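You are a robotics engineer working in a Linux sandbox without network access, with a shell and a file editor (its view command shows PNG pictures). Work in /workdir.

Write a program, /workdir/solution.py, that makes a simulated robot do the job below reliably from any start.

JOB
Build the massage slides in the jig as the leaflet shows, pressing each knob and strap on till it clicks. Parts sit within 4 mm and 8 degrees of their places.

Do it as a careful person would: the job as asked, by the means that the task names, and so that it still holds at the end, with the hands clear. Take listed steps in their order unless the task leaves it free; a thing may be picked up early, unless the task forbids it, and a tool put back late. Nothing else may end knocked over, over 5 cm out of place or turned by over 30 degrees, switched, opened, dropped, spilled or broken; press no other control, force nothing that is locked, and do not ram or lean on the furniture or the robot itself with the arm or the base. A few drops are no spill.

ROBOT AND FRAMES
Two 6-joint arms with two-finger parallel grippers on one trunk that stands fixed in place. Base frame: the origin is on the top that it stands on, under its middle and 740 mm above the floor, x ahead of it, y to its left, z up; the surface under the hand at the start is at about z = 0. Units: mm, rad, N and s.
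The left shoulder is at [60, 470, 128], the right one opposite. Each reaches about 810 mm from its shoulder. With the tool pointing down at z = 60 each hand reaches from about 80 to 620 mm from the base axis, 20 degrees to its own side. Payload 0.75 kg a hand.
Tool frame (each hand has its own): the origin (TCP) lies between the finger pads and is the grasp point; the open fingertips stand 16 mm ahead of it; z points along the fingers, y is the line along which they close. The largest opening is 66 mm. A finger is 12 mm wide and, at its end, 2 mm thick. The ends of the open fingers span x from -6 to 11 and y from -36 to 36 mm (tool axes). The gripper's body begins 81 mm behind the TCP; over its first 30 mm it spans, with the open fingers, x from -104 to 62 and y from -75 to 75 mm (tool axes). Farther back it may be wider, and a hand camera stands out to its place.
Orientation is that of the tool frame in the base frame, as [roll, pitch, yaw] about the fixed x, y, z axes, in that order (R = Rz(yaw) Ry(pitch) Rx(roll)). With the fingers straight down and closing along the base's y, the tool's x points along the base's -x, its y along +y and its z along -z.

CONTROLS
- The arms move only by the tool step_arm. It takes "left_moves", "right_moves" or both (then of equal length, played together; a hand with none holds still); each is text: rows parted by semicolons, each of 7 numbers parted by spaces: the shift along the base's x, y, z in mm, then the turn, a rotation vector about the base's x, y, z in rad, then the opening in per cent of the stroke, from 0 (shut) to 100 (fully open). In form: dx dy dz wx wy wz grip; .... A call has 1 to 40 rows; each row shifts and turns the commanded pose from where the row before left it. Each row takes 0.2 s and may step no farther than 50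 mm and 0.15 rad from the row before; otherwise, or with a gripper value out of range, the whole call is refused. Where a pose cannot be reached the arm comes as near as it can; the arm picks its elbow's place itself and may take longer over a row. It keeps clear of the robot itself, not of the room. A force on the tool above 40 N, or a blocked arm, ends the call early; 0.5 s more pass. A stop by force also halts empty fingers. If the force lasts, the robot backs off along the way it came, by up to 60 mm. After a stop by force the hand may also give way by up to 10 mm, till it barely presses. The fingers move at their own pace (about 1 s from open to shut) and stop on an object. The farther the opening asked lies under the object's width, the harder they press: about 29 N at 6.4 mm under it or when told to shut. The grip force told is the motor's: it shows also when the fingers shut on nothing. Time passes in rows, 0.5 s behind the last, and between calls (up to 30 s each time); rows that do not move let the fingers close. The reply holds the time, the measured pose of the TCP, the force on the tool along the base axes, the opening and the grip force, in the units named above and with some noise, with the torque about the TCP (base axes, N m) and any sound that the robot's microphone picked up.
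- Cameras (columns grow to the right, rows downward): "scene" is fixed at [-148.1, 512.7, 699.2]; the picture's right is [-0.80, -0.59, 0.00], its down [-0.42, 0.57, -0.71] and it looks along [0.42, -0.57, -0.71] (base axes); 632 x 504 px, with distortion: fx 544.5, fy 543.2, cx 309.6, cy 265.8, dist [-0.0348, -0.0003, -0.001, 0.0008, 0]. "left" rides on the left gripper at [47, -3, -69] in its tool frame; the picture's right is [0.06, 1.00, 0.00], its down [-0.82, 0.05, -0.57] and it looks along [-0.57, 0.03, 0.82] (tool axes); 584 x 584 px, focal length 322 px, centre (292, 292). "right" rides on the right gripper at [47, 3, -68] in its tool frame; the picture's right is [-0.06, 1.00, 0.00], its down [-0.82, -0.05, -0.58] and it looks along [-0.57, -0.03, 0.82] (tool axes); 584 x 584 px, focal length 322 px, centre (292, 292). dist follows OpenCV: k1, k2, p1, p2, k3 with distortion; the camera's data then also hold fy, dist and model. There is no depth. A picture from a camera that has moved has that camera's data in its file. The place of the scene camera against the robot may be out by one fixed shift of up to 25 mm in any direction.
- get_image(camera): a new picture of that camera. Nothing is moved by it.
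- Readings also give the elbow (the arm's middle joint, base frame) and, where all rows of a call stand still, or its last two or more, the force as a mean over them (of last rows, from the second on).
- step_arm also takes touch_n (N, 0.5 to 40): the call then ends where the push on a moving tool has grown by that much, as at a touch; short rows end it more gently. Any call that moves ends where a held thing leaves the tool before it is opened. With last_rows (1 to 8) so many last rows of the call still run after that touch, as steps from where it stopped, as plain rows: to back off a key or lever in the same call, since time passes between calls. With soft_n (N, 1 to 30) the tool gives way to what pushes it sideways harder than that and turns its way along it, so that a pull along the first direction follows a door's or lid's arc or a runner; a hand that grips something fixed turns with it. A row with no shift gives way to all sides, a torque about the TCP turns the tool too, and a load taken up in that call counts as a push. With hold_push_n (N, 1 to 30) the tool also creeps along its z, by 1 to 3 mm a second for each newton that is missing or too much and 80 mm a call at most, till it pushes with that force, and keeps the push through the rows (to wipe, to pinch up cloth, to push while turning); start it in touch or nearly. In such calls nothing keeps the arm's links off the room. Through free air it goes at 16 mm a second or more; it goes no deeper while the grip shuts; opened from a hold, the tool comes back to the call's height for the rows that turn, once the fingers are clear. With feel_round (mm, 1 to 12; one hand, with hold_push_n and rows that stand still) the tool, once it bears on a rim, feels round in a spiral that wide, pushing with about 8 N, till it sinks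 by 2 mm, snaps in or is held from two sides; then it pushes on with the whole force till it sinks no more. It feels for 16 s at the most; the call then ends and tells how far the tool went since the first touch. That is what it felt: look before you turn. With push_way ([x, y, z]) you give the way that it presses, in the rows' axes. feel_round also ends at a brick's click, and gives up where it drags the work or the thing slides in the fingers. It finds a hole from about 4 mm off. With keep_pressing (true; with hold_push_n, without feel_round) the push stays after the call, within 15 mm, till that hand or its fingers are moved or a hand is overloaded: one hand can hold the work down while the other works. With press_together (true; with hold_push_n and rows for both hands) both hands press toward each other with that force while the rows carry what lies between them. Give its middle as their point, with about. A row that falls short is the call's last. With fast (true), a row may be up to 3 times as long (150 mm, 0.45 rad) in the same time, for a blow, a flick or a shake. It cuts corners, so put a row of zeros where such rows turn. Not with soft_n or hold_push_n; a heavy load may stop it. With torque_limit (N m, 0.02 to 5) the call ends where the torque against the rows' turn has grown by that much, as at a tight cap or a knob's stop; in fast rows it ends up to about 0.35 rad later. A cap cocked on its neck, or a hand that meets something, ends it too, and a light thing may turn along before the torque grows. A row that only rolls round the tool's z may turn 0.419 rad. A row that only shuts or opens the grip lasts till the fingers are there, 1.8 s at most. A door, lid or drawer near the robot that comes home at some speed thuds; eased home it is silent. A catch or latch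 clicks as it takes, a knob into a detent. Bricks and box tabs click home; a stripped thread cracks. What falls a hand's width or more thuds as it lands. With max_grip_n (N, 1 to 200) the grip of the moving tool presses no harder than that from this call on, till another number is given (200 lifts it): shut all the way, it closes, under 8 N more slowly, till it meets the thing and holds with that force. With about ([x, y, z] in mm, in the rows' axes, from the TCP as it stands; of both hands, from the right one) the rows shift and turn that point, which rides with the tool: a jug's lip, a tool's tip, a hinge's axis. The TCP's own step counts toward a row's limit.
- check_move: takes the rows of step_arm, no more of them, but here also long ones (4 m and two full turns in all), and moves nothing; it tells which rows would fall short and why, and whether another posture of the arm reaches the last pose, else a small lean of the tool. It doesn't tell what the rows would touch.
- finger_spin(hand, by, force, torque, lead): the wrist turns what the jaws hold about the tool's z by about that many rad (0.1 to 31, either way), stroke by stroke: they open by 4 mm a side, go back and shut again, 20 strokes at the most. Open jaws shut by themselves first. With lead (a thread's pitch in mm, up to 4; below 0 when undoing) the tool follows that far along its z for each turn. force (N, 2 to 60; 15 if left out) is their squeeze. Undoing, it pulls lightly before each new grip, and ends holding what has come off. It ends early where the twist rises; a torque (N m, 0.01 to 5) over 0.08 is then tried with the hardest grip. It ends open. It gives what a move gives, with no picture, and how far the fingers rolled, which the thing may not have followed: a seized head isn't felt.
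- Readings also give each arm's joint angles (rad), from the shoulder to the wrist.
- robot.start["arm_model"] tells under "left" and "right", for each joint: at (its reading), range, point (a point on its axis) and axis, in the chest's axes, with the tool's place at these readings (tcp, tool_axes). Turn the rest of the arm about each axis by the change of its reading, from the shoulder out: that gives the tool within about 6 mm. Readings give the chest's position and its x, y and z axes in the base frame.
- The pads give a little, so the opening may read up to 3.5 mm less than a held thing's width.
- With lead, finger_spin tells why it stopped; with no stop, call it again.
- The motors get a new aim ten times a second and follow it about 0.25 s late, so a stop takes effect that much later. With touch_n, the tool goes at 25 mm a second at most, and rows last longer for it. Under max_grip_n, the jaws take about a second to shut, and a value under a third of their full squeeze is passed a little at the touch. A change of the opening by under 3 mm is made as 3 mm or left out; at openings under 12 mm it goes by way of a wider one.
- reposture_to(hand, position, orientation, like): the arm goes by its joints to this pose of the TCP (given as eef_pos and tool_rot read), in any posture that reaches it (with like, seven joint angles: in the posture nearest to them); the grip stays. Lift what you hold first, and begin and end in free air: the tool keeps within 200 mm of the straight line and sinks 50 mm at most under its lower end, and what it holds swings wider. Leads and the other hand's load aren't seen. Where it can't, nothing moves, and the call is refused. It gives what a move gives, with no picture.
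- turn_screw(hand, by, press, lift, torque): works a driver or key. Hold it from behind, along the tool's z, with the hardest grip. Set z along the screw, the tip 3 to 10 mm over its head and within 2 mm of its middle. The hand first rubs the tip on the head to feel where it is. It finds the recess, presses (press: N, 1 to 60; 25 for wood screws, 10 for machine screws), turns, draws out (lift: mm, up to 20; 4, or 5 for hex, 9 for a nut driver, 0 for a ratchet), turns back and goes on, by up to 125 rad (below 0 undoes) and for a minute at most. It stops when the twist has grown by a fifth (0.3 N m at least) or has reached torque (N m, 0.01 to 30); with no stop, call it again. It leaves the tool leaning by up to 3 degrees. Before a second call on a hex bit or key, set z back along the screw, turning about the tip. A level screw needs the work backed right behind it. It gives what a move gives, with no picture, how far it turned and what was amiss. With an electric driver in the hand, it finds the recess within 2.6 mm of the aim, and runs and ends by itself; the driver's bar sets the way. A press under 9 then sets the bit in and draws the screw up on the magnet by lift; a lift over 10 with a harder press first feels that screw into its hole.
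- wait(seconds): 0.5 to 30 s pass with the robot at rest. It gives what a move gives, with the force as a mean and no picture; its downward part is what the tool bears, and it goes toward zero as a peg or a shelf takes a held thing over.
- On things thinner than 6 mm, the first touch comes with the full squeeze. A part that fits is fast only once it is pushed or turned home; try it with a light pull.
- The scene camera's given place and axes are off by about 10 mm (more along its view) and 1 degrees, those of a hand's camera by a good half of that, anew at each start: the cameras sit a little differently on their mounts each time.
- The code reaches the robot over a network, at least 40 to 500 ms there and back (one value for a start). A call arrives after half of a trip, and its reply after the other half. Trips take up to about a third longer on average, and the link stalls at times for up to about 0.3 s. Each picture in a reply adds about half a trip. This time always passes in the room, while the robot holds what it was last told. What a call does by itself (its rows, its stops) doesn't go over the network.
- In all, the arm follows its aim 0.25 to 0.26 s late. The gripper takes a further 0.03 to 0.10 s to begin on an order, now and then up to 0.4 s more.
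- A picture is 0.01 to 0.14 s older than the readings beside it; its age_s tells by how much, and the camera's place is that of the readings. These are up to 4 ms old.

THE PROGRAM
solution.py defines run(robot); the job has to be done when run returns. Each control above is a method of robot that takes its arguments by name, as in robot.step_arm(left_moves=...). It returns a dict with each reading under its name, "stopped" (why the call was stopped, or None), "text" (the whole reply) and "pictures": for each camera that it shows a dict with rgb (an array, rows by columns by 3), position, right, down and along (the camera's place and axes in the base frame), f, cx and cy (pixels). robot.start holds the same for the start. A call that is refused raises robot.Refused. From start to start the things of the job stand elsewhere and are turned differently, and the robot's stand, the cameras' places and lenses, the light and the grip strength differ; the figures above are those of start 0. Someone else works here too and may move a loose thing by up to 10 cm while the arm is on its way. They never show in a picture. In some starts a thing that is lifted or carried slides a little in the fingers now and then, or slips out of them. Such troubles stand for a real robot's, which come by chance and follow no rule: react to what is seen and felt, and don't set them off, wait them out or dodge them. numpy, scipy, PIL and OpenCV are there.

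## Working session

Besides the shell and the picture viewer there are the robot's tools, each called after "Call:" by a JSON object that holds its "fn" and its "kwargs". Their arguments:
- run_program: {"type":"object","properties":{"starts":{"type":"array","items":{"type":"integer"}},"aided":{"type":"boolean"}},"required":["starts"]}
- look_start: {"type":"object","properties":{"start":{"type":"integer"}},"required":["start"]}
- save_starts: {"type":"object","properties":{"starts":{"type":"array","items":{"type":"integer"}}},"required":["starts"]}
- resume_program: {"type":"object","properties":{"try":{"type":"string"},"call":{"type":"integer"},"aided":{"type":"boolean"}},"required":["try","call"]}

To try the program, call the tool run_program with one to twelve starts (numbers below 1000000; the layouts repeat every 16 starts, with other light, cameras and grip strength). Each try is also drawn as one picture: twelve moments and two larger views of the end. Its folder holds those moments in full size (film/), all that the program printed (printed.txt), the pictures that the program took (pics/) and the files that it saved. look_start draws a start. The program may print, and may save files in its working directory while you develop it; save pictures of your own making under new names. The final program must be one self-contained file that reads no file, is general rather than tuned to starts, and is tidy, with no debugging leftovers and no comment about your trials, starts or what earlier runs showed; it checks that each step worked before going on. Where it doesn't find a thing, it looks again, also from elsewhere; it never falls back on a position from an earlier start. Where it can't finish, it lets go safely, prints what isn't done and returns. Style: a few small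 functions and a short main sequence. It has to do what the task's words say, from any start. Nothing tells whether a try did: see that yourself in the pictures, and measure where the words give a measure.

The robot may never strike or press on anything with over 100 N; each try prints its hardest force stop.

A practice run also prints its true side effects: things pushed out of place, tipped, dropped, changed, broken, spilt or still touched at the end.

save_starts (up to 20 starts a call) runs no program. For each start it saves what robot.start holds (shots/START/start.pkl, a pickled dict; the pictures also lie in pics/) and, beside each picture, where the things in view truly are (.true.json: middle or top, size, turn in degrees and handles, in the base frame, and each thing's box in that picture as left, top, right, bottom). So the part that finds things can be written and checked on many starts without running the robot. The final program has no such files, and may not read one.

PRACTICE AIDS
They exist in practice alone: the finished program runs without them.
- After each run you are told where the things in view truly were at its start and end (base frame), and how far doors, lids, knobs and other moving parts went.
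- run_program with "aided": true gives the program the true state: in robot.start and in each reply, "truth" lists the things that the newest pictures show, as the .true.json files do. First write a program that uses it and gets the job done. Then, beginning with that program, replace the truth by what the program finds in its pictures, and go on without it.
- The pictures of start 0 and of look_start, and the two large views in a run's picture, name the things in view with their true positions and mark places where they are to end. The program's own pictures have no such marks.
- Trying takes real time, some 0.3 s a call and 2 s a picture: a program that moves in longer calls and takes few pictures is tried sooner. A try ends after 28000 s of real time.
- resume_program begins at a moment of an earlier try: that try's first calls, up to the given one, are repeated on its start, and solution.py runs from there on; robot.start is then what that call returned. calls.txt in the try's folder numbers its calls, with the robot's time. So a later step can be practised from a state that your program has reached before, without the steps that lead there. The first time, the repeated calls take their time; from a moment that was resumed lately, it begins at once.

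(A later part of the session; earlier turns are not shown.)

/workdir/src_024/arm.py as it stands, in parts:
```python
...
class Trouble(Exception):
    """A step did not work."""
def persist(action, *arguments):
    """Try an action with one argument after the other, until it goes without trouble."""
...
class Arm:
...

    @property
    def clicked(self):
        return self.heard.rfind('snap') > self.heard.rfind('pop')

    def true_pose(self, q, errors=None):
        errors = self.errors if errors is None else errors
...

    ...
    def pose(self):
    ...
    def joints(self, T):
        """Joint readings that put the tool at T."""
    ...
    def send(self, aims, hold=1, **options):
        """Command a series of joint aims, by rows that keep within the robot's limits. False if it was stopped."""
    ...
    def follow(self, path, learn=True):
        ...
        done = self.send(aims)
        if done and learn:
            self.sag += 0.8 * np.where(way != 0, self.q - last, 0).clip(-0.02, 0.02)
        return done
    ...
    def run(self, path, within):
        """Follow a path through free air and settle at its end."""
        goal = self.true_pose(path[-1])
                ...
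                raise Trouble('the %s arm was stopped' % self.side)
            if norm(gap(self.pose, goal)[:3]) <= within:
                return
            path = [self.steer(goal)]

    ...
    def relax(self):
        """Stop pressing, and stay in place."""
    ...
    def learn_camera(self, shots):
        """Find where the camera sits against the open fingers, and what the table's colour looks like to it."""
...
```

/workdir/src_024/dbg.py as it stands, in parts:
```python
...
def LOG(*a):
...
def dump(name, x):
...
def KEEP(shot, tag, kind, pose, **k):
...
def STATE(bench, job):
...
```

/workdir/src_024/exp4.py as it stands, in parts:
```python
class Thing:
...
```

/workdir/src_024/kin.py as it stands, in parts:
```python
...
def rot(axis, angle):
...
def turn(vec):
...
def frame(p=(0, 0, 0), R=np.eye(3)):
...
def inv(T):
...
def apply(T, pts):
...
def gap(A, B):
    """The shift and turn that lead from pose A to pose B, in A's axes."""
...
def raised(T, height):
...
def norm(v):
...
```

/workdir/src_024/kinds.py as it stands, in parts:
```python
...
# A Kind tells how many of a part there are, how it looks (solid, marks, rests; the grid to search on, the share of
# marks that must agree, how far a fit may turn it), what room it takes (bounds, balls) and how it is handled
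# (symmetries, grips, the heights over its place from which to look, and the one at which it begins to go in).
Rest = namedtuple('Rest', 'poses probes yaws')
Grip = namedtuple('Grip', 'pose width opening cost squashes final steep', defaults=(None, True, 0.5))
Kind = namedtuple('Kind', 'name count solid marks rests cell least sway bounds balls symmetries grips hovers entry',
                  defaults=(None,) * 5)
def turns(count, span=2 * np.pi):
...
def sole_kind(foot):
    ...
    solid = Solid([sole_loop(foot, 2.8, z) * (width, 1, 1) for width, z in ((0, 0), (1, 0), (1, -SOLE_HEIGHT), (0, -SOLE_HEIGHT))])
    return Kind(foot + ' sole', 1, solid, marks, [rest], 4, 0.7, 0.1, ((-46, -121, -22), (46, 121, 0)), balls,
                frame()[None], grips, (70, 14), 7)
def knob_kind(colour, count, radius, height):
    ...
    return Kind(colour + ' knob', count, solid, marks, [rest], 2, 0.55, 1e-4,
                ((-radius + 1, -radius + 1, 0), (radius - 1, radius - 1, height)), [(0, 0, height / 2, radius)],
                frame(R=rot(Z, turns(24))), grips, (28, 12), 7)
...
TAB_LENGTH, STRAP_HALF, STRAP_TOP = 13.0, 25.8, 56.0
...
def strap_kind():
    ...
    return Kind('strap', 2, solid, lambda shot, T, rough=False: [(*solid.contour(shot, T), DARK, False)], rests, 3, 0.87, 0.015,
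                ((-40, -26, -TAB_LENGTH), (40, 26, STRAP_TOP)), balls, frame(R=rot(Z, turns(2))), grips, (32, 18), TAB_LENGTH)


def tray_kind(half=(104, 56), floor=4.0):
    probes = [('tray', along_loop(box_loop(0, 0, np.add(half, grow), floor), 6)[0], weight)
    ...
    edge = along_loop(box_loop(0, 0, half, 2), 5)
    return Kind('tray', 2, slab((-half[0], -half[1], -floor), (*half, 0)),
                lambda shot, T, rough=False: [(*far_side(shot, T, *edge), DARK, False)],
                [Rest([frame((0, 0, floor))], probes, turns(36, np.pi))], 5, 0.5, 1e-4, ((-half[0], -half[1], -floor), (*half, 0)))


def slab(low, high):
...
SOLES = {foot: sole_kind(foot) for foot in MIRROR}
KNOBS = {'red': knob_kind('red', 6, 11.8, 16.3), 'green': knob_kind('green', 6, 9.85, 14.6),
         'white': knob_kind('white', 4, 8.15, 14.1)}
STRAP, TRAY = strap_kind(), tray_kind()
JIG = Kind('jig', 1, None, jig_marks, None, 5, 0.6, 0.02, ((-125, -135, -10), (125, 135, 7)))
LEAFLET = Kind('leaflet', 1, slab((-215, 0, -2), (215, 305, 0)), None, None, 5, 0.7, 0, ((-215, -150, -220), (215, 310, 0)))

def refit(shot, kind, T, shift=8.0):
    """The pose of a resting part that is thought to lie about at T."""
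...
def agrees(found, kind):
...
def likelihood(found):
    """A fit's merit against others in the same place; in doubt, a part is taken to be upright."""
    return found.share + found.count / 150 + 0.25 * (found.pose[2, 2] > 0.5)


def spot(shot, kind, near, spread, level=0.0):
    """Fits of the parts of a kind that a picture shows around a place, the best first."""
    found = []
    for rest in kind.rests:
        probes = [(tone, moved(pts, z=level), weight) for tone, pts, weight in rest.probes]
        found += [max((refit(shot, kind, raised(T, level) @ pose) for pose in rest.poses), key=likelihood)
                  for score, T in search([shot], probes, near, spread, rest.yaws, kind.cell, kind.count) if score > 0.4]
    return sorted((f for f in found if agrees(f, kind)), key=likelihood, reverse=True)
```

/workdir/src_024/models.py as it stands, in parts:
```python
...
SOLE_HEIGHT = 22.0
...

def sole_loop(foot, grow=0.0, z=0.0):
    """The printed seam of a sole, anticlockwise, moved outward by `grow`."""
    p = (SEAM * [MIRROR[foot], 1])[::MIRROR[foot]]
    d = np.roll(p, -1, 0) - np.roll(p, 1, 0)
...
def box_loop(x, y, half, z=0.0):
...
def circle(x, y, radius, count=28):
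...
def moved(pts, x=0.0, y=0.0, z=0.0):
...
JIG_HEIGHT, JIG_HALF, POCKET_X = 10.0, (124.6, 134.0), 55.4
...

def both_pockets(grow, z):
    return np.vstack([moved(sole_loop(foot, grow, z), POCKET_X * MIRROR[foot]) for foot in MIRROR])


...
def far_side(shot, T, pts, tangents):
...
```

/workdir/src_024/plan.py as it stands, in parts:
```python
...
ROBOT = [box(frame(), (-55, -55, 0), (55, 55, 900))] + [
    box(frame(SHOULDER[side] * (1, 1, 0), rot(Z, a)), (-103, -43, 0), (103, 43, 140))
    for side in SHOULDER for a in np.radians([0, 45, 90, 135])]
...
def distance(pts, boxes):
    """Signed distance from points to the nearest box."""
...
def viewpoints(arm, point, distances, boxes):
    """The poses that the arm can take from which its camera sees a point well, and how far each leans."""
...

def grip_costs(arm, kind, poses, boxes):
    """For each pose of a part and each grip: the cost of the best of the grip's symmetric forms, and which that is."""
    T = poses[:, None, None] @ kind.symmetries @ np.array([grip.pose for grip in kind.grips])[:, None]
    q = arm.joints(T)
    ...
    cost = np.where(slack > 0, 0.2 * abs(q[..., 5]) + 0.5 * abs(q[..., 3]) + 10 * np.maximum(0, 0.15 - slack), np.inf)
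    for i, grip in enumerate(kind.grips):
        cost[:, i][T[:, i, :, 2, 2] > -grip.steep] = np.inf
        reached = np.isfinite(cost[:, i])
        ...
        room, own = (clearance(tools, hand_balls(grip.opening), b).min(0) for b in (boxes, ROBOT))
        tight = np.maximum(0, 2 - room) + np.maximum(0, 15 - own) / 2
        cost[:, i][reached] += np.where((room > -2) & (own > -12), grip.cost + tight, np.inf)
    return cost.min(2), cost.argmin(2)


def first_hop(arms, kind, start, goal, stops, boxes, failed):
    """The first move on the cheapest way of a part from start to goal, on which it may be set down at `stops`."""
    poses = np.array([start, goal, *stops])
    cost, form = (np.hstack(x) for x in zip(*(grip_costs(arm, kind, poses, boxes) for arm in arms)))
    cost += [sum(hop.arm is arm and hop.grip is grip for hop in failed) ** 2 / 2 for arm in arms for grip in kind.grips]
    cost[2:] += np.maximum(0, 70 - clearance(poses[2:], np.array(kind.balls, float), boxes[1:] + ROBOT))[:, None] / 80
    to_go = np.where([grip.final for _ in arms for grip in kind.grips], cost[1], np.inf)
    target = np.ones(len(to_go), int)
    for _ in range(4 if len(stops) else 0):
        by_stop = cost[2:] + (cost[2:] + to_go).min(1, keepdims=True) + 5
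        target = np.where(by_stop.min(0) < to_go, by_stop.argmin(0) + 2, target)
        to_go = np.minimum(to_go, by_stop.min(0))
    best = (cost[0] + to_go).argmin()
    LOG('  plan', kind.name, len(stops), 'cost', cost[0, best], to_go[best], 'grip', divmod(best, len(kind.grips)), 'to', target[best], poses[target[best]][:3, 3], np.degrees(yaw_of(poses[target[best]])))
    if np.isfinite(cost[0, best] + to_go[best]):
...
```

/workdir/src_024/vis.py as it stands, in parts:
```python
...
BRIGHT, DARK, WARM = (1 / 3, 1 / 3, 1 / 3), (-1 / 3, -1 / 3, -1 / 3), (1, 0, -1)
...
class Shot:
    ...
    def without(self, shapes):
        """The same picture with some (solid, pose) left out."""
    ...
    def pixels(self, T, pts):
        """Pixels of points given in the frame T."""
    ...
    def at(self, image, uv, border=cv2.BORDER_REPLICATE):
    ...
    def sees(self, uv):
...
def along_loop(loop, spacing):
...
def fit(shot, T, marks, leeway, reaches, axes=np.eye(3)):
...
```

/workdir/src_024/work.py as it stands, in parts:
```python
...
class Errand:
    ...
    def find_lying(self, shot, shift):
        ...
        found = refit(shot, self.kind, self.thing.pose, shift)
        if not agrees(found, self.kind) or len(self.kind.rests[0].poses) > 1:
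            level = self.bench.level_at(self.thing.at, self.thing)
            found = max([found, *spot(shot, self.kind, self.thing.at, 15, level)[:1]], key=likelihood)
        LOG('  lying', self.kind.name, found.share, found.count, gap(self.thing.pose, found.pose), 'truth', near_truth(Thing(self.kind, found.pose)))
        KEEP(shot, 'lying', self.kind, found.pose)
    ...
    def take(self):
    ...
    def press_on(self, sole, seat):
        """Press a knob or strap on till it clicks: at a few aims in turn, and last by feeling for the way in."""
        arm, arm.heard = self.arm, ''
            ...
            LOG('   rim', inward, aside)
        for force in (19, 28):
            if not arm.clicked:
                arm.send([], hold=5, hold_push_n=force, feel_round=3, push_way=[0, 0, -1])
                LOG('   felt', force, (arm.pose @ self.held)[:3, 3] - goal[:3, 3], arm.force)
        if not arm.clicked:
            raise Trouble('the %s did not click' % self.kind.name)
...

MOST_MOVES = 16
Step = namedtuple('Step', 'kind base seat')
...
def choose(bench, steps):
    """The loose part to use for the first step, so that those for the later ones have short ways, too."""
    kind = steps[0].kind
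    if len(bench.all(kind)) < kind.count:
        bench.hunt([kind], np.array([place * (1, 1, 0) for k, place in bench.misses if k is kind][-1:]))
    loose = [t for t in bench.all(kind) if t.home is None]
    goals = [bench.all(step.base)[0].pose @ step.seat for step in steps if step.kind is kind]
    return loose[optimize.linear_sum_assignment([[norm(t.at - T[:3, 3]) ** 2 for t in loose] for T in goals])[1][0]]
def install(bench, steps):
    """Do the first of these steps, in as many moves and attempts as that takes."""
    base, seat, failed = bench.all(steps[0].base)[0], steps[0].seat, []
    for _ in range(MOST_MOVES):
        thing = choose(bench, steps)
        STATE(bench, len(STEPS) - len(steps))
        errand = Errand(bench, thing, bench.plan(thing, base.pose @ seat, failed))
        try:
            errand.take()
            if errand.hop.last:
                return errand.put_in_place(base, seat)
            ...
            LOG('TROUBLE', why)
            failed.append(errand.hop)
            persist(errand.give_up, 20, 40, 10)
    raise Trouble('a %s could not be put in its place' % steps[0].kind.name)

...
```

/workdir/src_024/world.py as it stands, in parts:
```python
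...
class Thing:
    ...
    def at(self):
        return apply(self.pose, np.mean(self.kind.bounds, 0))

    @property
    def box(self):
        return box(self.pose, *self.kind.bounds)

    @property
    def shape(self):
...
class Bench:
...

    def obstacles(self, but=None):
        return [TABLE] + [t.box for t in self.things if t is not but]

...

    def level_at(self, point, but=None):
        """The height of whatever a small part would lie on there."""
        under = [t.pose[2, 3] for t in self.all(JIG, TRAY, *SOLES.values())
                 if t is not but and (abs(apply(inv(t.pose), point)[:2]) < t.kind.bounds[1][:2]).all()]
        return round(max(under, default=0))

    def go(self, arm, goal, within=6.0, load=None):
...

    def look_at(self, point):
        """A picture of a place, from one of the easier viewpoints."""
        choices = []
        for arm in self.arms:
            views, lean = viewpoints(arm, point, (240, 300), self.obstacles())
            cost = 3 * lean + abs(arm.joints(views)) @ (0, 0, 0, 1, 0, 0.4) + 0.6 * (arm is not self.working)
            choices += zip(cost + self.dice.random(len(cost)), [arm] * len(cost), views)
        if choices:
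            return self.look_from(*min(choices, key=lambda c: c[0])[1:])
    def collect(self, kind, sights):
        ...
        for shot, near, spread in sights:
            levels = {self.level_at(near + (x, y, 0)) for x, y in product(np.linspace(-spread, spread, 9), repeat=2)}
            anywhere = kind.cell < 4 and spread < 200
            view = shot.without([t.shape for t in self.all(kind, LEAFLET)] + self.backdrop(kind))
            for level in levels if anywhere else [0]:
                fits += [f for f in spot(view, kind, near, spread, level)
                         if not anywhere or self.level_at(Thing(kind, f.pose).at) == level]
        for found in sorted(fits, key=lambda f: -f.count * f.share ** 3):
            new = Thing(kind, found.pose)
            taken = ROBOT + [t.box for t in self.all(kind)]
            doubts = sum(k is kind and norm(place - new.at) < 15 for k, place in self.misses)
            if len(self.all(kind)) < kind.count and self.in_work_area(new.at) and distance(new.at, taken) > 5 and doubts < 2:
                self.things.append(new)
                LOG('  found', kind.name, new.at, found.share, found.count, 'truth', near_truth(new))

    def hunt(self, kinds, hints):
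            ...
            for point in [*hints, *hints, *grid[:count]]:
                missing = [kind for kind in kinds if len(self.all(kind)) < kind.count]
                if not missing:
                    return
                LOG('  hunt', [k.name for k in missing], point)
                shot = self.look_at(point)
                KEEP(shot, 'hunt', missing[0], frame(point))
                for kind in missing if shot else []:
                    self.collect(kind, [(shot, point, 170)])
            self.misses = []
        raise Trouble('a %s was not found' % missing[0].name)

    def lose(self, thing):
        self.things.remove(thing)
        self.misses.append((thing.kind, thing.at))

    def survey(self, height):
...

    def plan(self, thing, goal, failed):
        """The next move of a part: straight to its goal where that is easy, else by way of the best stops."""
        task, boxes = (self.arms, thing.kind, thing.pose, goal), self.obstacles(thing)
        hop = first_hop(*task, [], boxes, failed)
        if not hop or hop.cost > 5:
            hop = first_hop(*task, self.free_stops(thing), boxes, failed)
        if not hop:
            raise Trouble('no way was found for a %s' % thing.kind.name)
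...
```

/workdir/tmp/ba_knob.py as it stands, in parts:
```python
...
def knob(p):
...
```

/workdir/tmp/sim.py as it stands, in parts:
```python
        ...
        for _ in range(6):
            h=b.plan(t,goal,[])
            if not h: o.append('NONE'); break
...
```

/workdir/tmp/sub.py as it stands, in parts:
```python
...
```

```bash
cd /workdir/tmp; cat > e9.py <<'EOF'
from sub import sub
sub('arm',
("""    def true_pose(self, q, errors=None):""",
"""    @property
    def bears(self):
        return self.force[2] > 12

    def true_pose(self, q, errors=None):"""),
("        if done and learn:\n","        if done and learn and not self.bears:\n"),
('''        """Follow a path through free air and settle at its end."""''','''        """Follow a path and settle at its end, or on whatever the hand comes down on just before."""'''),
("""            if norm(gap(self.pose, goal)[:3]) <= within:
                return
""","""            if self.bears:
                LOG('   bears', self.force, gap(self.pose, goal))
                return self.relax()
            if norm(gap(self.pose, goal)[:3]) <= within:
                return
"""))
sub('models',
("""

def sole_loop(foot, grow=0.0, z=0.0):""","""
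SOLE_BLOCKS = np.array([((-x, heel, -SOLE_HEIGHT), (x, toe, 0))
                        for x, heel, toe in ((20, -121, 121), (32, -108, 108), (39, -5, 98), (46, 12, 88))])


def sole_loop(foot, grow=0.0, z=0.0):"""),
("""

def both_pockets(grow, z):""","""
JIG_BLOCKS = [((-125, -135, -JIG_HEIGHT), (125, 135, 0))] + [
    SOLE_BLOCKS[i] * (1, 1, 0) + ((s * POCKET_X - 7, -7, 0), (s * POCKET_X + 7, 7, 6.6)) for s in (-1, 1) for i in range(4)]


def both_pockets(grow, z):"""))
sub('kinds',
("what room it takes (bounds, balls)","what room it takes (blocks, balls)"),
("least sway bounds balls","least sway blocks balls"),
("4, 0.7, 0.1, ((-46, -121, -22), (46, 121, 0)), balls,","4, 0.7, 0.1, SOLE_BLOCKS, balls,"),
("((-radius + 1, -radius + 1, 0), (radius - 1, radius - 1, height)), [","[((-radius + 1, -radius + 1, 0), (radius - 1, radius - 1, height))], ["),
("((-40, -26, -TAB_LENGTH), (40, 26, STRAP_TOP)), balls","[((-40, -26, -TAB_LENGTH), (40, 26, STRAP_TOP))], balls"),
("def tray_kind(half=(104, 56), floor=4.0):","def tray_kind(half=(108, 61), floor=4.0):"),
("""    return Kind('tray', 2, slab((-half[0], -half[1], -floor), (*half, 0)),
                lambda shot, T, rough=False: [(*far_side(shot, T, *edge), DARK, False)],
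                [Rest([frame((0, 0, floor))], probes, turns(36, np.pi))], 5, 0.5, 1e-4, ((-half[0], -half[1], -floor), (*half, 0)))
""","""    corners = box_loop(0, 0, np.subtract(half, 1))
    blocks = [((-half[0], -half[1], -floor), (*half, 0))]
    blocks += [np.sort(ends, 0) + ((-1, -1, 0), (1, 1, 3)) for ends in zip(corners, np.roll(corners, 1, 0))]
    return Kind('tray', 2, slab(*blocks[0]), lambda shot, T, rough=False: [(*far_side(shot, T, *edge), DARK, False)],
                [Rest([frame((0, 0, floor))], probes, turns(36, np.pi))], 5, 0.5, 1e-4, blocks)
"""),
("0.02, ((-125, -135, -10), (125, 135, 7)))","0.02, JIG_BLOCKS)"),
("0.7, 0, ((-215, -150, -220), (215, 310, 0)))","0.7, 0, [((-215, -150, -220), (215, 310, 0))])"),
("STRAP, TRAY = strap_kind(), tray_kind()\n","STRAP, TRAY = strap_kind(), tray_kind()\nPARTS = [*SOLES.values(), *KNOBS.values(), STRAP]\n"),
('''    """A fit's merit against others in the same place; in doubt, a part is taken to be upright."""
    return found.share + found.count / 150 + 0.25 * (found.pose[2, 2] > 0.5)
''','''    """A fit's merit against others in the same place: many marks tell of a hole; in doubt, a part is upright."""
    return found.share + max(0, found.count - 90) / 100 + 0.05 * (found.pose[2, 2] > 0.5)


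def centre_of(kind, T):
    return apply(T, np.mean(kind.blocks[0], 0))


def candidates(shot, kind, near, spread, level, count, least):
    """Places where a picture may show a part of that kind on a level; for each, the poses that it may have."""
    for rest in kind.rests:
        probes = [(tone, moved(pts, z=level), weight) for tone, pts, weight in rest.probes]
        for score, T in search([shot], probes, near, spread, rest.yaws, kind.cell, count):
            if score > least:
                yield raised(T, level) @ rest.poses
'''),
('''    found = []
    for rest in kind.rests:
        probes = [(tone, moved(pts, z=level), weight) for tone, pts, weight in rest.probes]
        found += [max((refit(shot, kind, raised(T, level) @ pose) for pose in rest.poses), key=likelihood)
                  for score, T in search([shot], probes, near, spread, rest.yaws, kind.cell, kind.count) if score > 0.4]
    return sorted((f for f in found if agrees(f, kind)), key=likelihood, reverse=True)
''','''    found = [max((refit(shot, kind, T) for T in poses), key=likelihood)
             for poses in candidates(shot, kind, near, spread, level, kind.count, 0.4)]
    return sorted((f for f in found if agrees(f, kind)), key=likelihood, reverse=True)


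def spot_propped(shot, kind, near, spread):
    """Fits of a sole or strap that lies askew on other things, each begun from many scattered poses."""
    def loose_fit(T, reaches):
        return fit(shot, T, kind.marks, (10, 10, 10, 0.15, 0.15, 0.1), reaches)

    size, found = np.max(kind.blocks), []
    x = np.random.default_rng(0).normal(size=(40, 6)) * (size / 12, size / 12, 3, 9 / size, 9 / size, 0.05)
    x[1::2, 5] += np.pi * (kind is not STRAP)
    for T, in candidates(shot, kind, near, spread, 12, 2, 0.3):
        centre = centre_of(kind, T)
        starts = frame(centre + x[:, :3], rot(Z, x[:, 5]) @ turn(x[:, 3:] * (1, 1, 0))) @ frame(-centre) @ T
        best = max((loose_fit(S, (16, 12, 10, 8, 6, 5, 4, 3, 2)) for S in starts), key=likelihood)
        found.append(loose_fit(best.pose, (8, 6, 5, 4, 3, 2)))
    return [f for f in found if agrees(f, kind)]
'''))
sub('plan',
('''def grip_costs(arm, kind, poses, boxes):
    """For each pose of a part and each grip: the cost of the best of the grip's symmetric forms, and which that is."""
''','''def grip_costs(arm, kind, poses, boxes, failures):
    """For each pose of a part and each grip: the cost of the best of the grip's symmetric forms, and which that is.

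    In the first pose, where the part lies now, a cramped grip will do. After failures, chance has a say."""
'''),
("""    for i, grip in enumerate(kind.grips):
        cost[:, i][T""","""    cost += min(failures, 5) * np.random.default_rng(failures).random(cost.shape[1:])
    for i, grip in enumerate(kind.grips):
        cost[:, i][T"""),
("""        tight = np.maximum(0, 2 - room) + np.maximum(0, 15 - own) / 2
        cost[:, i][reached] += np.where((room > -2) & (own > -12), grip.cost + tight, np.inf)
""","""        tight = np.maximum(0, 2 - room) + 20 * (room < -2) + np.maximum(0, 15 - own) / 2
        least_room = np.where(reached.nonzero()[0] == 0, -15, -2)
        cost[:, i][reached] += np.where((room > least_room) & (own > -12), grip.cost + tight, np.inf)
"""),
('''def first_hop(arms, kind, start, goal, stops, boxes, failed):
    """The first move on the cheapest way of a part from start to goal, on which it may be set down at `stops`."""
    poses = np.array([start, goal, *stops])
    cost, form = (np.hstack(x) for x in zip(*(grip_costs(arm, kind, poses, boxes) for arm in arms)))
    cost += [sum(hop.arm is arm and hop.grip is grip for hop in failed) ** 2 / 2 for arm in arms for grip in kind.grips]
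''','''def first_hop(arms, kind, poses, boxes, failures, direct=True):
    """The first move on the cheapest way of a part from the first pose to the second; the others are possible stops."""
    cost, form = (np.hstack(x) for x in zip(*(grip_costs(arm, kind, poses, boxes, failures) for arm in arms)))
'''),
("""    for _ in range(4 if len(stops) else 0):
        by_stop = cost[2:] + (cost[2:] + to_go).min(1, keepdims=True) + 5
        target = np.where(by_stop.min(0) < to_go, by_stop.argmin(0) + 2, target)
        to_go = np.minimum(to_go, by_stop.min(0))
""","""    for by_choice in (True, True, True, direct) if len(poses) > 2 else ():
        by_stop = cost[2:] + (cost[2:] + to_go).min(1, keepdims=True) + 5
        as_before = by_choice & (to_go <= by_stop.min(0))
        target, to_go = np.where(as_before, target, by_stop.argmin(0) + 2), np.where(as_before, to_go, by_stop.min(0))
"""),
("kind.name, len(stops), 'cost'","kind.name, len(poses), 'cost'"))
sub('world',
("""        return apply(self.pose, np.mean(self.kind.bounds, 0))

    @property
    def box(self):
        return box(self.pose, *self.kind.bounds)
""","""        return centre_of(self.kind, self.pose)

    @property
    def boxes(self):
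        return [box(self.pose, *block) for block in self.kind.blocks]

    @property
    def upright(self):
        return self.pose[2, 2] > 0.9
"""),
("[t.box for t in self.things if t is not but]","[b for t in self.things if t is not but for b in t.boxes]"),
('''    def level_at(self, point, but=None):
        """The height of whatever a small part would lie on there."""
        under = [t.pose[2, 3] for t in self.all(JIG, TRAY, *SOLES.values())
                 if t is not but and (abs(apply(inv(t.pose), point)[:2]) < t.kind.bounds[1][:2]).all()]
        return round(max(under, default=0))
''','''    def levels(self, point, spread=0.0, but=None):
        """The heights of all that a small part could lie on, within some way of a point."""
        return {0} | {round(t.pose[2, 3] + high[2]) for t in self.all(JIG, TRAY, *SOLES.values()) if t is not but
                      for (_, high), (B, half) in zip(t.kind.blocks, t.boxes)
                      if (abs(apply(B, point)) < half + spread)[:2].all()}

    def is_awkward(self, thing):
        """Whether it is a knob that has fallen over, or that lies where it may be leaning on something."""
        if thing.kind not in KNOBS.values():
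            return False
        around = apply(thing.pose, moved(circle(0, 0, thing.kind.balls[0][3] + 1)[0], z=2))
        return not thing.upright or thing.pose[2, 3] > 6 or distance(around, self.obstacles(thing)).min() < 0
'''),
('''    def look_at(self, point):
''','''    def look_at(self, point, distances=(240, 300)):
'''),
("""viewpoints(arm, point, (240, 300), self.obstacles())
            cost = 3 * lean + abs(arm.joints(views)) @ (0, 0, 0, 1, 0, 0.4) + 0.6 * (arm is not self.working)
            choices += zip(cost + self.dice.random(len(cost)), [arm] * len(cost), views)
""","""viewpoints(arm, point, distances, self.obstacles())
            cost = 3 * lean + abs(arm.joints(views)) @ (0, 0, 0, 1, 0, 0.4) + 0.6 * (arm is not self.working)
            choices += zip(cost + views[:, 2, 3] / 150 + self.dice.random(len(cost)), [arm] * len(cost), views)
"""),
("""            levels = {self.level_at(near + (x, y, 0)) for x, y in product(np.linspace(-spread, spread, 9), repeat=2)}
            anywhere = kind.cell < 4 and spread < 200
            view = shot.without([t.shape for t in self.all(kind, LEAFLET)] + self.backdrop(kind))
            for level in levels if anywhere else [0]:
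                fits += [f for f in spot(view, kind, near, spread, level)
                         if not anywhere or self.level_at(Thing(kind, f.pose).at) == level]
""","""            view = shot.without([t.shape for t in self.all(kind, LEAFLET)] + self.backdrop(kind))
            if kind in KNOBS.values():
                fits += [f for level in self.levels(near, spread) for f in spot(view, kind, near, spread, level)
                         if max(self.levels(centre_of(kind, f.pose))) == level]
            else:
                fits += spot(view, kind, near, spread)
                if not fits and kind in PARTS and spread < 200:
                    fits += spot_propped(view, kind, near, spread)
"""),
("[t.box for t in self.all(kind)]","[b for t in self.all(kind) for b in t.boxes]"),
("""            if len(self.all(kind)) < kind.count and self.in_work_area""","""            if self.missing([kind]) and self.in_work_area"""),
("""    def obstacles(self, but=None):""","""    def missing(self, kinds):
        return [kind for kind in kinds if len(self.all(kind)) < kind.count]

    def obstacles(self, but=None):"""),
("""                missing = [kind for kind in kinds if len(self.all(kind)) < kind.count]
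                if not missing:
                    return
                LOG('  hunt', [k.name for k in missing], point)
                shot = self.look_at(point)
                KEEP(shot, 'hunt', missing[0], frame(point))
                for kind in missing if shot else []:
                    self.collect(kind, [(shot, point, 170)])
            self.misses = []
        raise Trouble('a %s was not found' % missing[0].name)
""","""                if not self.missing(kinds):
                    return
                LOG('  hunt', [k.name for k in self.missing(kinds)], point)
                shot = self.look_at(point)
                KEEP(shot, 'hunt', self.missing(kinds)[0], frame(point))
                for kind in self.missing([*kinds, *(t.kind for t in self.misses)]) if shot else []:
                    self.collect(kind, [(shot, point, 170)])
            self.misses = []
        if self.missing(kinds):
            raise Trouble('a %s was not found' % self.missing(kinds)[0].name)
"""),
("""        self.misses.append((thing.kind, thing.at))
""",'''        self.misses.append(thing)

    def inspect(self, knob):
        """Find a knob and its loose neighbours anew from close above, where it shows how they lie. Gives the knob."""
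        shot = self.look_at(knob.at, (150, 180, 220))
        if not shot:
            raise Trouble('a %s lies out of reach' % knob.kind.name)
        near = [t for t in self.all(*KNOBS.values()) if t.home is None and norm(t.at - knob.at) < 45]
        self.things = [t for t in self.things if t not in near]
        for kind in self.missing(KNOBS.values()):
            self.collect(kind, [(shot, knob.at, 56)])
        self.misses += [t for t in near if self.missing([t.kind])]
        again = [t for t in self.all(knob.kind) if t.home is None and norm(t.at - knob.at) < 30]
        KEEP(shot, 'inspect', knob.kind, again[0].pose if again else knob.pose)
        if not again:
            raise Trouble('the %s is not where it was' % knob.kind.name)
        return min(again, key=lambda t: norm(t.at - knob.at))
'''),
("doubts = sum(k is kind and norm(place - new.at) < 15 for k, place in self.misses)","doubts = sum(t.kind is kind and norm(t.at - new.at) < 15 for t in self.misses)"),
("LOG('  found', kind.name, new.at, found.share,","LOG('  found', kind.name, new.at, 'up', new.pose[2, 2], found.share,"),
('''    def plan(self, thing, goal, failed):
        """The next move of a part: straight to its goal where that is easy, else by way of the best stops."""
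        task, boxes = (self.arms, thing.kind, thing.pose, goal), self.obstacles(thing)
        hop = first_hop(*task, [], boxes, failed)
        if not hop or hop.cost > 5:
            hop = first_hop(*task, self.free_stops(thing), boxes, failed)
''','''    def plan(self, thing, goal, failures):
        """The next move of a part: straight to its goal where that is easy, else by way of the best stops."""
        ends, boxes, direct = np.array([thing.pose, goal]), self.obstacles(thing), not self.is_awkward(thing)
        hop = direct and first_hop(self.arms, thing.kind, ends, boxes, failures)
        if not hop or hop.cost > 5:
            hop = first_hop(self.arms, thing.kind, np.vstack([ends, self.free_stops(thing)]), boxes, failures, direct)
'''))
sub('work',
("""        if not agrees(found, self.kind) or len(self.kind.rests[0].poses) > 1:
            level = self.bench.level_at(self.thing.at, self.thing)
            found = max([found, *spot(shot, self.kind, self.thing.at, 15, level)[:1]], key=likelihood)
""","""        if not agrees(found, self.kind) or self.kind in KNOBS.values() and self.thing.upright:
            for other in spot(shot, self.kind, self.thing.at, 15, max(self.bench.levels(self.thing.at, 0, self.thing)))[:1]:
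                found = other if likelihood(other) > likelihood(found) + 0.1 else found
"""),
('''        """Press a knob or strap on till it clicks: at a few aims in turn, and last by feeling for the way in."""''','''        """Press a knob or strap on till it clicks, at a few aims in turn until it goes in."""'''),
("""        for force in (19, 28):
            if not arm.clicked:
                arm.send([], hold=5, hold_push_n=force, feel_round=3, push_way=[0, 0, -1])
                LOG('   felt', force, (arm.pose @ self.held)[:3, 3] - goal[:3, 3], arm.force)
""",""),
("MOST_MOVES = 16","MOST_MOVES = 30"),
("""    \"\"\"The loose part to use for the first step, so that those for the later ones have short ways, too.\"\"\"
    kind = steps[0].kind
    if len(bench.all(kind)) < kind.count:
        bench.hunt([kind], np.array([place * (1, 1, 0) for k, place in bench.misses if k is kind][-1:]))
    loose = [t for t in bench.all(kind) if t.home is None]
""","""    \"\"\"The loose part to move next: one that may be in the way, else the one that makes all the ways short.\"\"\"
    kind = steps[0].kind
    bench.hunt([kind], np.array([bench.jig.at] + [t.at for t in bench.misses if t.kind is kind])[-1:] * (1, 1, 0))
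    loose = [t for t in bench.all(kind) if t.home is None]
    for thing in filter(bench.is_awkward, loose):
        return thing
"""),
("""    base, seat, failed = bench.all(steps[0].base)[0], steps[0].seat, []
    for _ in range(MOST_MOVES):
        thing = choose(bench, steps)
        STATE(bench, len(STEPS) - len(steps))
        errand = Errand(bench, thing, bench.plan(thing, base.pose @ seat, failed))
        try:
            errand.take()
""","""    base, seat, failures = bench.all(steps[0].base)[0], steps[0].seat, 0
    for _ in range(MOST_MOVES):
        thing, errand = choose(bench, steps), None
        STATE(bench, len(STEPS) - len(steps))
        try:
            thing = bench.inspect(thing) if bench.is_awkward(thing) else thing
            errand = Errand(bench, thing, bench.plan(thing, base.pose @ seat, failures))
            errand.take()
"""),
("""            failed.append(errand.hop)
            persist(errand.give_up, 20, 40, 10)
""","""            failures += 1
            if errand:
                persist(errand.give_up, 20, 40, 10)
"""))
EOF
python3 e9.py; sed -i 's/b.plan(t,goal,\[\])/b.plan(t,goal,0)/' sim.py; grep -n "bounds\|level_at\|\.box\b" ../src/{kin,vis,models,arm,kinds,calib,plan,world,work,dbg,dev}.py; time python3 sim.py 023_start32 023_start44 023_start37
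```

```text
023_start32 yj -106 0:r3 1:l0 6:l0@150,53,0>r0 7:l0@150,53,0>r0 12:l1 13:l1 17:l1 18:r36@290,-535,25>r48@470,-506,13>r0 19:l39@288,333,25>l48@110,-186,13>r0 20s
023_start44 yj -201 0:r9@230,-721,22>r0 1:l3@150,118,22>r0 7:l0@150,-1,0>r0 12:r1 13:r1 14:r1 17:r1 18:r6@441,-740,25>r46@110,-681,13>r0 19:l46@150,78,13>r0 17s
023_start37 yj -294 0:r3 1:r3 18:r51@470,-774,13>r0 19:l55@401,164,25>r50@110,-694,13>r0 13s
real	0m52.588s
user	0m51.835s
sys	0m0.845s
```

```bash
cd /workdir/tmp; cat > t8.py <<'EOF'
from sim import *
ims=[]
for run in ('023_start32','024_start57','024_start50','024_start62','024_start53','024_start60'):
    b=bench_of(run); S=kept(run,lambda d:d['tag']=='hunt' and d['n']<100)
    for t in b.all(TRAY):
        s=min(S,key=lambda s:norm(s.T[:3,3]-t.at))
        F=spot(s,TRAY,t.at,60)
        if not F: print(run,'none'); continue
        f=F[0]; t.pose=f.pose
        loc=np.array([apply(inv(t.pose),k.at) for k in b.all(*KNOBS.values())]); loc=loc[(abs(loc[:,:2])<(110,65)).all(1)]
        print(run,'%.2f %d'%(f.share,f.count),len(loc),loc[:,:2].min(0),loc[:,:2].max(0))
        xs=np.arange(-140,140,.7); ys=np.arange(-90,90,.7)
        P=np.stack(np.broadcast_arrays(xs[None],ys[:,None],0.),-1)
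        im=s.at(s.rgb,s.pixels(t.pose,P)).clip(0,255).astype(np.uint8)
        for x,y,_ in along_loop(box_loop(0,0,(108,61)),6)[0]: cv2.circle(im,(int((x+140)/.7),int((y+90)/.7)),1,(255,0,0),-1)
        ims.append(im)
    print([b.is_awkward(k) for k in b.all(*KNOBS.values())].count(True))
save('m.png',tile(ims,4))
EOF
python3 t8.py
```

```text
023_start32 0.88 83 8 [-72.07 -24.66] [71.95 23.79]
023_start32 0.60 79 8 [-71.4  -24.19] [72.19 23.73]
0
024_start57 0.77 72 8 [-71.61 -24.28] [71.91 23.75]
024_start57 0.74 78 7 [-71.02 -24.56] [72.2  24.45]
1
024_start50 0.74 35 8 [-69.63 -27.19] [74.24 21.48]
024_start50 none
0
024_start62 0.59 70 8 [-69.84 -23.16] [73.03 24.83]
024_start62 0.95 89 8 [-75.72 -24.15] [68.32 24.18]
0
024_start53 0.78 73 8 [-72.12 -23.59] [71.54 24.82]
024_start53 0.65 64 8 [-74.21 -24.5 ] [70.62 25.14]
0
024_start60 0.71 65 8 [-72.52 -24.59] [71.77 23.7 ]
024_start60 0.59 62 8 [-69.25 -24.16] [74.17 24.71]
0
```

View /workdir/tmp/m.png

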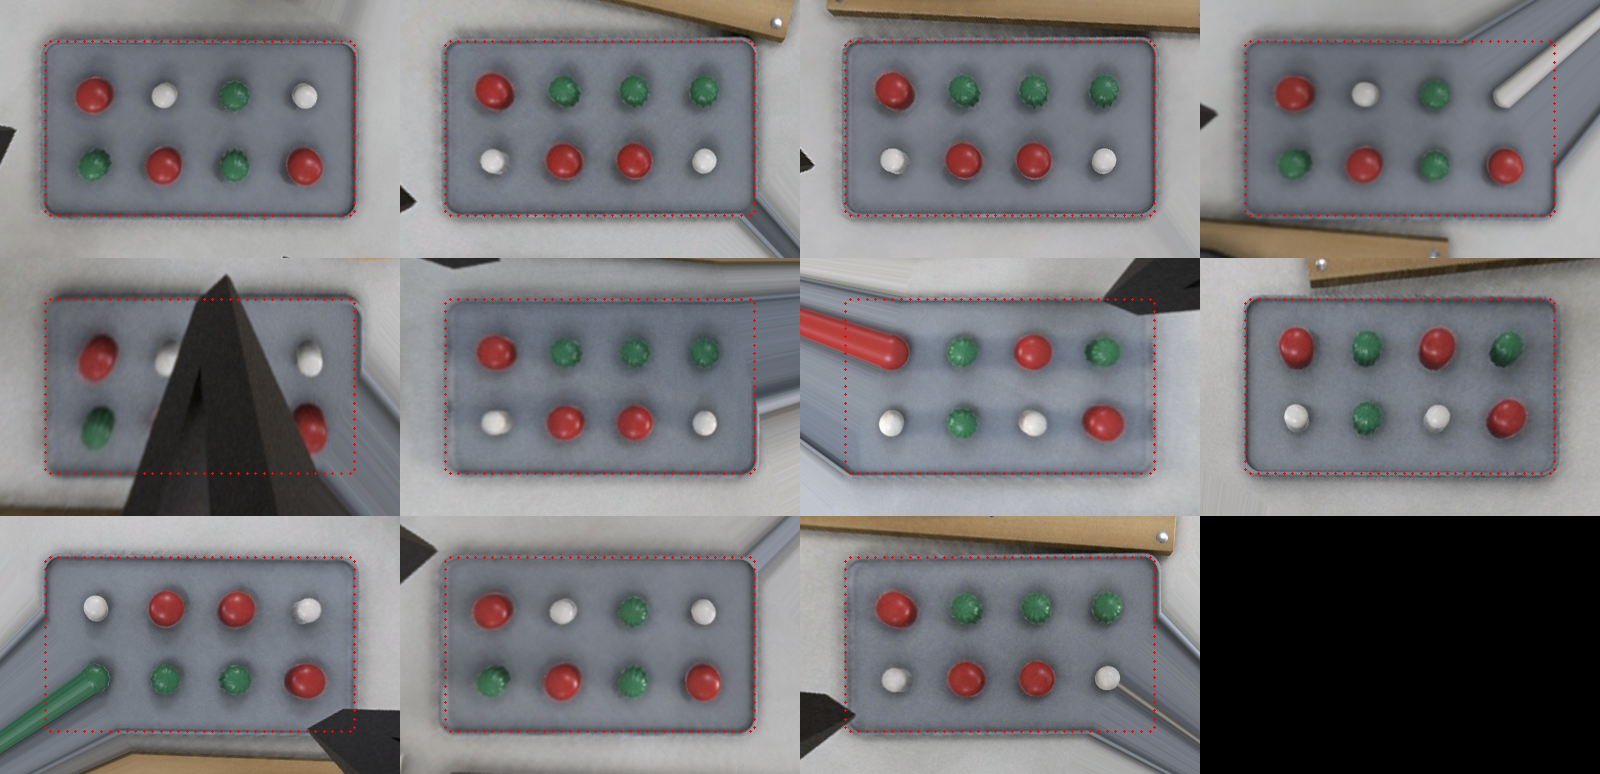

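```bash
cd /workdir/tmp; cat > t9.py <<'EOF'
from lib import *
for n in range(16):
    S,arms=survey(n); out=[]
    for a in arms.values(): a.learn_camera([s for s in S if s.arm is a])
    for s in S:
        _,near,spread=sight_of(s)
        for sc,T in search([s],TRAY.rests[0].probes,near,spread,TRAY.rests[0].yaws,5,2):
            if sc>.35:
                f=refit(s,TRAY,T@TRAY.rests[0].poses[0]); out.append((round(f.pose[1,3]/50)*50,'%.2f:%.2f/%d'%(sc,f.share,f.count)))
    print(n,' '.join('%d=%s'%o for o in sorted(out)),flush=True)
EOF
python3 t9.py 2>&1 | cut -c1-330 > t9.txt &
cat > t10.py <<'EOF'
from lib import *
D=pickle.load(open('knobs.pkl','rb')); from collections import Counter
C=Counter(); 
for d in D:
    d['rgb']=cv2.imdecode(d['jpg'],1); s=unpack(d); kind=KINDS[d['kind']]
    if d['tag']=='lying': s.free=cv2.imdecode(d['free'],0)
    tilt=d['t']['tilt']; at=d['at']; z=d['t']['centre'][2]
    level=0 if z<10.2 else 4 if z<14 else None
    if kind is KNOBS['red'] and tilt>45 and tilt<135: level=0 if z<13.5 else 4
    if kind is KNOBS['green'] and tilt>45 and tilt<135: level=0 if z<11.5 else 4
    if level is None: continue
    if not s.sees(s.pixels(np.eye(4),at[None]))[0]: continue
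    dist=norm(s.pose[:3,3]-at); steep=(s.pose[2,3]-at[2])/dist
    f=refit(s,kind,frame((at[0],at[1],level)),8)
    g=f
    for o in spot(s,kind,at,15,level)[:1]: g=o if likelihood(o)>likelihood(f)+.1 else f
    F=spot(s,kind,at,15,level)[:1]
    cls=lambda f: 'none' if f is None or not agrees(f,kind) else 'up' if f.pose[2,2]>.5 else 'down' if f.pose[2,2]<-.5 else 'side'
    tr='up' if tilt<15 else 'down' if tilt>165 else 'side' if 75<tilt<105 else 'odd'
    C[(d['kind'][:3],'near' if dist<200 else 'far','steep' if steep>.85 else 'obl',tr,cls(g),cls(F[0] if F else None),level if 'white' in d['kind'] else '')]+=1
for k in sorted(C,key=str): print(*k,C[k])
EOF
python3 t10.py; wait; cat t9.txt
```

```text
gre far steep up up up  16
gre near obl down down down  2
gre near obl odd up down  1
gre near obl odd up up  2
gre near obl side side side  9
gre near obl up up up  1
gre near steep down down down  4
gre near steep side side side  10
gre near steep up up up  71
red far steep down down down  5
red far steep down up up  1
red far steep up up up  22
red near obl down down down  2
red near obl down side side  2
red near obl side side side  6
red near obl up up up  2
red near steep down down down  15
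red near steep down up down  1
red near steep side side side  3
red near steep up up up  93
whi far steep down down down 0 4
whi far steep side side side 0 4
whi far steep up up side 0 1
whi far steep up up up 0 15
whi near obl down side side 4 3
whi near obl side none none 0 1
whi near obl side side side 0 1
whi near obl side up none 0 2
whi near obl side up side 0 1
whi near obl up up none 0 1
whi near obl up up up 0 1
whi near obl up up up 4 2
whi near steep down down down 4 5
whi near steep side side side 0 9
whi near steep side up side 0 5
whi near steep up up up 0 13
whi near steep up up up 4 34
0 -350=0.40:0.90/9 -350=0.52:0.79/26 -300=0.37:0.83/29 -300=0.88:0.61/48 -300=0.94:0.87/74 -300=0.97:0.76/86 200=0.65:0.67/49 200=0.88:0.65/74 200=0.88:0.82/96 600=0.56:0.83/70
1 -300=0.87:0.83/62 -250=0.86:0.94/59 -250=0.91:0.69/78 150=0.61:0.64/56 150=0.98:0.72/81 200=0.60:0.77/41 600=0.42:0.54/64 650=0.36:0.99/69
2 -400=0.58:0.97/30 -400=0.59:0.82/40 -400=0.80:0.62/65 50=0.63:0.92/24 50=0.67:0.89/47 50=0.74:0.87/54 100=0.83:0.96/43
3 -300=0.67:0.89/59 -300=0.79:0.51/37 -300=0.90:0.81/70 100=0.70:0.80/51
4 -300=0.65:0.89/50 -300=0.75:0.75/48 -300=0.97:0.94/58 100=0.42:0.87/13 100=0.49:1.00/25 100=0.62:0.64/54 100=0.82:0.98/42
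5 -550=0.39:0.00/0 -500=0.44:0.95/18 -500=0.81:0.95/39 -500=0.88:0.85/57 -500=0.97:0.85/75 -150=0.39:0.62/15 -150=0.53:0.85/23 -100=0.39:0.88/14 -100=0.61:0.57/47 -100=1.00:0.96/66
6 -400=0.61:0.81/26 -400=0.69:0.69/40 -400=0.90:0.72/99 -350=0.49:0.38/8 0=0.56:0.67/35 0=0.63:0.85/47 0=0.67:0.95/37 0=0.87:0.96/50
7 -350=0.39:0.90/18 -350=0.46:0.67/12 -350=0.99:0.80/71 -300=0.78:0.96/48 -300=0.88:0.82/55 100=0.47:0.74/31 100=0.67:0.82/33 100=0.75:0.59/48 100=0.94:0.62/67 150=0.53:1.00/18
8 -350=0.85:0.96/48 -300=0.63:0.78/45 -300=0.81:0.71/42 50=0.49:0.93/25 100=0.40:0.65/20 100=0.40:0.93/14 100=0.58:0.88/44 100=0.85:0.94/49 550=0.37:0.56/49
9 -200=0.37:1.00/14 -200=0.69:0.95/60 -200=0.96:0.83/115 -200=0.99:0.73/82 200=0.56:0.79/63 200=0.64:0.76/41 200=1.00:0.77/106 650=0.36:0.93/62 650=0.38:0.51/71
10 -300=0.37:0.00/0 -300=0.68:0.84/51 -300=0.89:0.83/62 -300=0.98:0.96/66 100=0.54:0.79/22 150=0.37:0.36/8 150=0.57:0.90/27 150=0.84:0.59/64 150=0.99:0.84/56
11 -350=0.39:1.00/19 -350=0.43:1.00/10 -350=0.65:0.84/36 -350=0.90:0.62/58 -350=0.97:0.60/82 100=0.54:0.90/26 150=0.37:0.00/0 150=0.69:0.95/40 150=0.78:0.68/72 150=0.99:0.97/67
12 -400=0.52:1.00/19 -400=0.57:0.87/33 -400=0.82:0.95/41 -400=0.82:0.95/56 -400=0.99:0.75/103 50=0.38:0.00/0 50=0.49:0.91/42 50=0.50:0.92/23 50=0.67:0.93/27 50=0.86:0.90/46 50=0.93:0.76/65 450=0.39:0.51/70
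13 -500=0.43:0.75/24 -450=0.61:1.00/29 -400=0.37:1.00/8 -400=0.50:0.95/19 -400=0.62:0.96/25 -400=1.00:0.84/95 0=0.54:0.71/32 0=0.54:0.84/43 0=0.73:0.93/38 0=0.82:0.90/60 450=0.39:0.57/78
14 -500=0.42:0.89/16 -500=0.46:1.00/16 -500=0.62:0.94/31 -500=0.77:0.75/49 -500=1.00:0.82/77 -50=0.50:0.70/23 -50=0.58:0.79/34 -50=0.73:0.87/54 -50=0.76:0.97/36
15 -200=0.65:0.85/44 -200=0.75:0.62/63 -150=0.99:0.70/79 200=0.71:0.86/89 200=0.83:0.79/52 200=0.97:0.68/77
```

```bash
cd /workdir/tmp; grep "found\|hunt" ../runs/024_start57/log.txt | head -30 | cut -c1-170; python3 sum.py 024 | grep start57
```

```text
[33 130s]   found right sole [ 272.06 -389.84    9.68] 0.8 375 truth (array([-0.06, -0.16,  5.32]), 0)
[33 152s]   found left sole [353.36 445.82  10.54] 0.83 141 truth (array([-3.36,  4.18,  4.46]), 0)
[77 271s]   found right sole [ 270.94 -390.81   11.37] 0.98 509 truth (array([1.06, 0.81, 3.63]), 0)
[77 317s]   found left sole [355.53 448.08  12.52] 0.99 478 truth (array([-5.53,  1.92,  2.48]), 0)
[77 324s]   found tray [ 339.6  -216.15    2.02] 0.94 61 truth None
[77 324s]   found tray [238.05 176.46   2.02] 0.92 47 truth None
[77 427s]   found strap [485.83 262.4   24.29] 1.0 210 truth (array([-3.83,  3.6 ,  1.71]), 90)
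[77 427s]   found strap [ 586.73 -295.21   22.87] 1.0 210 truth None
[77 427s]   hunt ['red knob', 'green knob', 'white knob'] [ 339.6  -216.15    2.02]
[80 459s]   found red knob [ 404.06 -182.04   12.14] 1.0 78 truth None
[80 459s]   found red knob [ 354.02 -227.33   12.15] 1.0 45 truth (array([-0.02,  1.33, -0.15]), 0)
[80 459s]   found red knob [ 306.4  -224.87   12.15] 1.0 45 truth (array([-0.4 ,  0.87, -0.15]), 0)
[80 482s]   found green knob [ 356.65 -179.4    11.29] 0.95 74 truth (array([-48.65,   3.4 ,  -0.29]), 0)
[80 482s]   found green knob [ 261.13 -174.52   11.3 ] 1.0 45 truth (array([-0.13,  1.52, -0.3 ]), 0)
[80 482s]   found green knob [ 308.78 -177.07   11.3 ] 1.0 42 truth (array([-0.78,  1.07, -0.3 ]), 0)
[80 512s]   found white knob [ 402.03 -229.57   11.05] 0.99 79 truth None
[80 512s]   found white knob [ 258.72 -222.2    11.04] 1.0 76 truth (array([-0.72,  1.2 , -0.04]), 0)
[80 512s]   hunt ['red knob', 'green knob', 'white knob'] [238.05 176.46   2.02]
[83 532s]   found red knob [152.06 179.63  12.15] 1.0 45 truth (array([-2.06,  2.37, -0.15]), 0)
[83 532s]   found red knob [246.99 172.07  12.14] 1.0 45 truth (array([-0.99,  2.93, -0.14]), 0)
[83 532s]   found red knob [298.45 215.9   12.14] 0.69 54 truth (array([-0.45,  3.1 , -0.14]), 0)
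[83 547s]   found green knob [203.12 223.29  11.28] 1.0 60 truth (array([-1.12,  2.71, -0.28]), 0)
[83 547s]   found green knob [294.81 167.9   11.28] 0.94 73 truth (array([-0.81,  3.1 , -0.28]), 0)
[83 547s]   found green knob [199.35 175.97  11.29] 1.0 45 truth (array([-1.35,  2.03, -0.29]), 0)
[83 566s]   found white knob [251.2  219.65  11.05] 0.97 74 truth (array([-1.2 ,  3.35, -0.05]), 0)
[83 566s]   hunt ['white knob'] [ 339.6  -216.15    2.02]
[86 588s]   found white knob [ 222.74 -140.74    8.15] 0.63 104 truth None
[130 633s]   hunt ['left sole'] [338.29 205.07   0.  ]
[133 635s]   found left sole [336.1  203.39  25.18] 0.9 470 truth (array([-2.1 ,  3.61,  3.82]), 9)
[312 805s]   hunt ['green knob'] [ 261.13 -174.52    0.  ]
024_start57 jobs 10 calls 431 947s | 126/j1 left arm was stopped | 312/j8 green knob GONE | 372/j10 right arm was stopped | 413/j10 felt | 415/j10 felt | 415/j10 green knob did not click | 429/j10 green knob has been moved | 431/j10 green knob has been moved
```

```bash
cd /workdir/tmp; cat > t11.py <<'EOF'
from sim import *
ims=[]
for run in sys.argv[1:]:
    b=bench_of(run); S=kept(run,lambda d:d['tag']=='hunt'); ST=states(run)
    for s in S[:30:2]:
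        st=min(ST,key=lambda d:abs(d['n']-s.n)); b.things=[Thing(K[t[0]],t[1]) for t in st['things']]
        for kind in KNOBS.values():
            view=s.without([t.shape for t in b.all(kind,LEAFLET)]); near=s.T[:3,3]
            for level in b.levels(near,170):
                for f in spot(view,kind,near,170,level):
                    at=centre_of(kind,f.pose)
                    if max(b.levels(at))==level and b.in_work_area(at) and distance(at,ROBOT+[x for t in b.all(kind) for x in t.boxes])>5:
                        real=any(kind.name.split()[0] in t['name'] and norm(t['centre']-at)<15 for t in s.truth)
                        if real: print('real',kind.name,level,'%.2f/%d'%(f.share,f.count)); continue
                        s.masked=view
                        im=crop(draw_found(s,f.pose,kind.marks,k=2),s.pixels(f.pose,(0,0,5))*2,60)
                        cv2.putText(im,'%s%d %.2f/%d'%(kind.name[0],level,f.share,f.count),(2,12),0,0.42,(0,0,255),1); ims.append(im)
pickle.dump(ims,open('fp%s.pkl'%sys.argv[1],'wb'))
EOF
(python3 t11.py 024_start48 024_start53 024_start57 024_start61 > a.txt &  python3 t11.py 024_start49 024_start54 024_start60 024_start50 > b.txt; wait); cat a.txt b.txt | sort | uniq -c | sort -k3,5 | head -40; python3 -c "
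from lib import *
ims=pickle.load(open('fp024_start48.pkl','rb'))+pickle.load(open('fp024_start49.pkl','rb')); print(len(ims)); save('m.png',tile(ims[:78],13))"
```

```text
      1 real green knob 4 0.85/46
      1 real green knob 4 0.88/50
      1 real green knob 4 0.94/73
      2 real green knob 4 0.73/57
      1 real white knob 4 0.74/122
      1 real white knob 4 0.81/65
      1 real white knob 4 0.88/70
      1 real white knob 4 0.91/69
      1 real white knob 4 0.98/48
      1 real white knob 4 1.00/38
33
```

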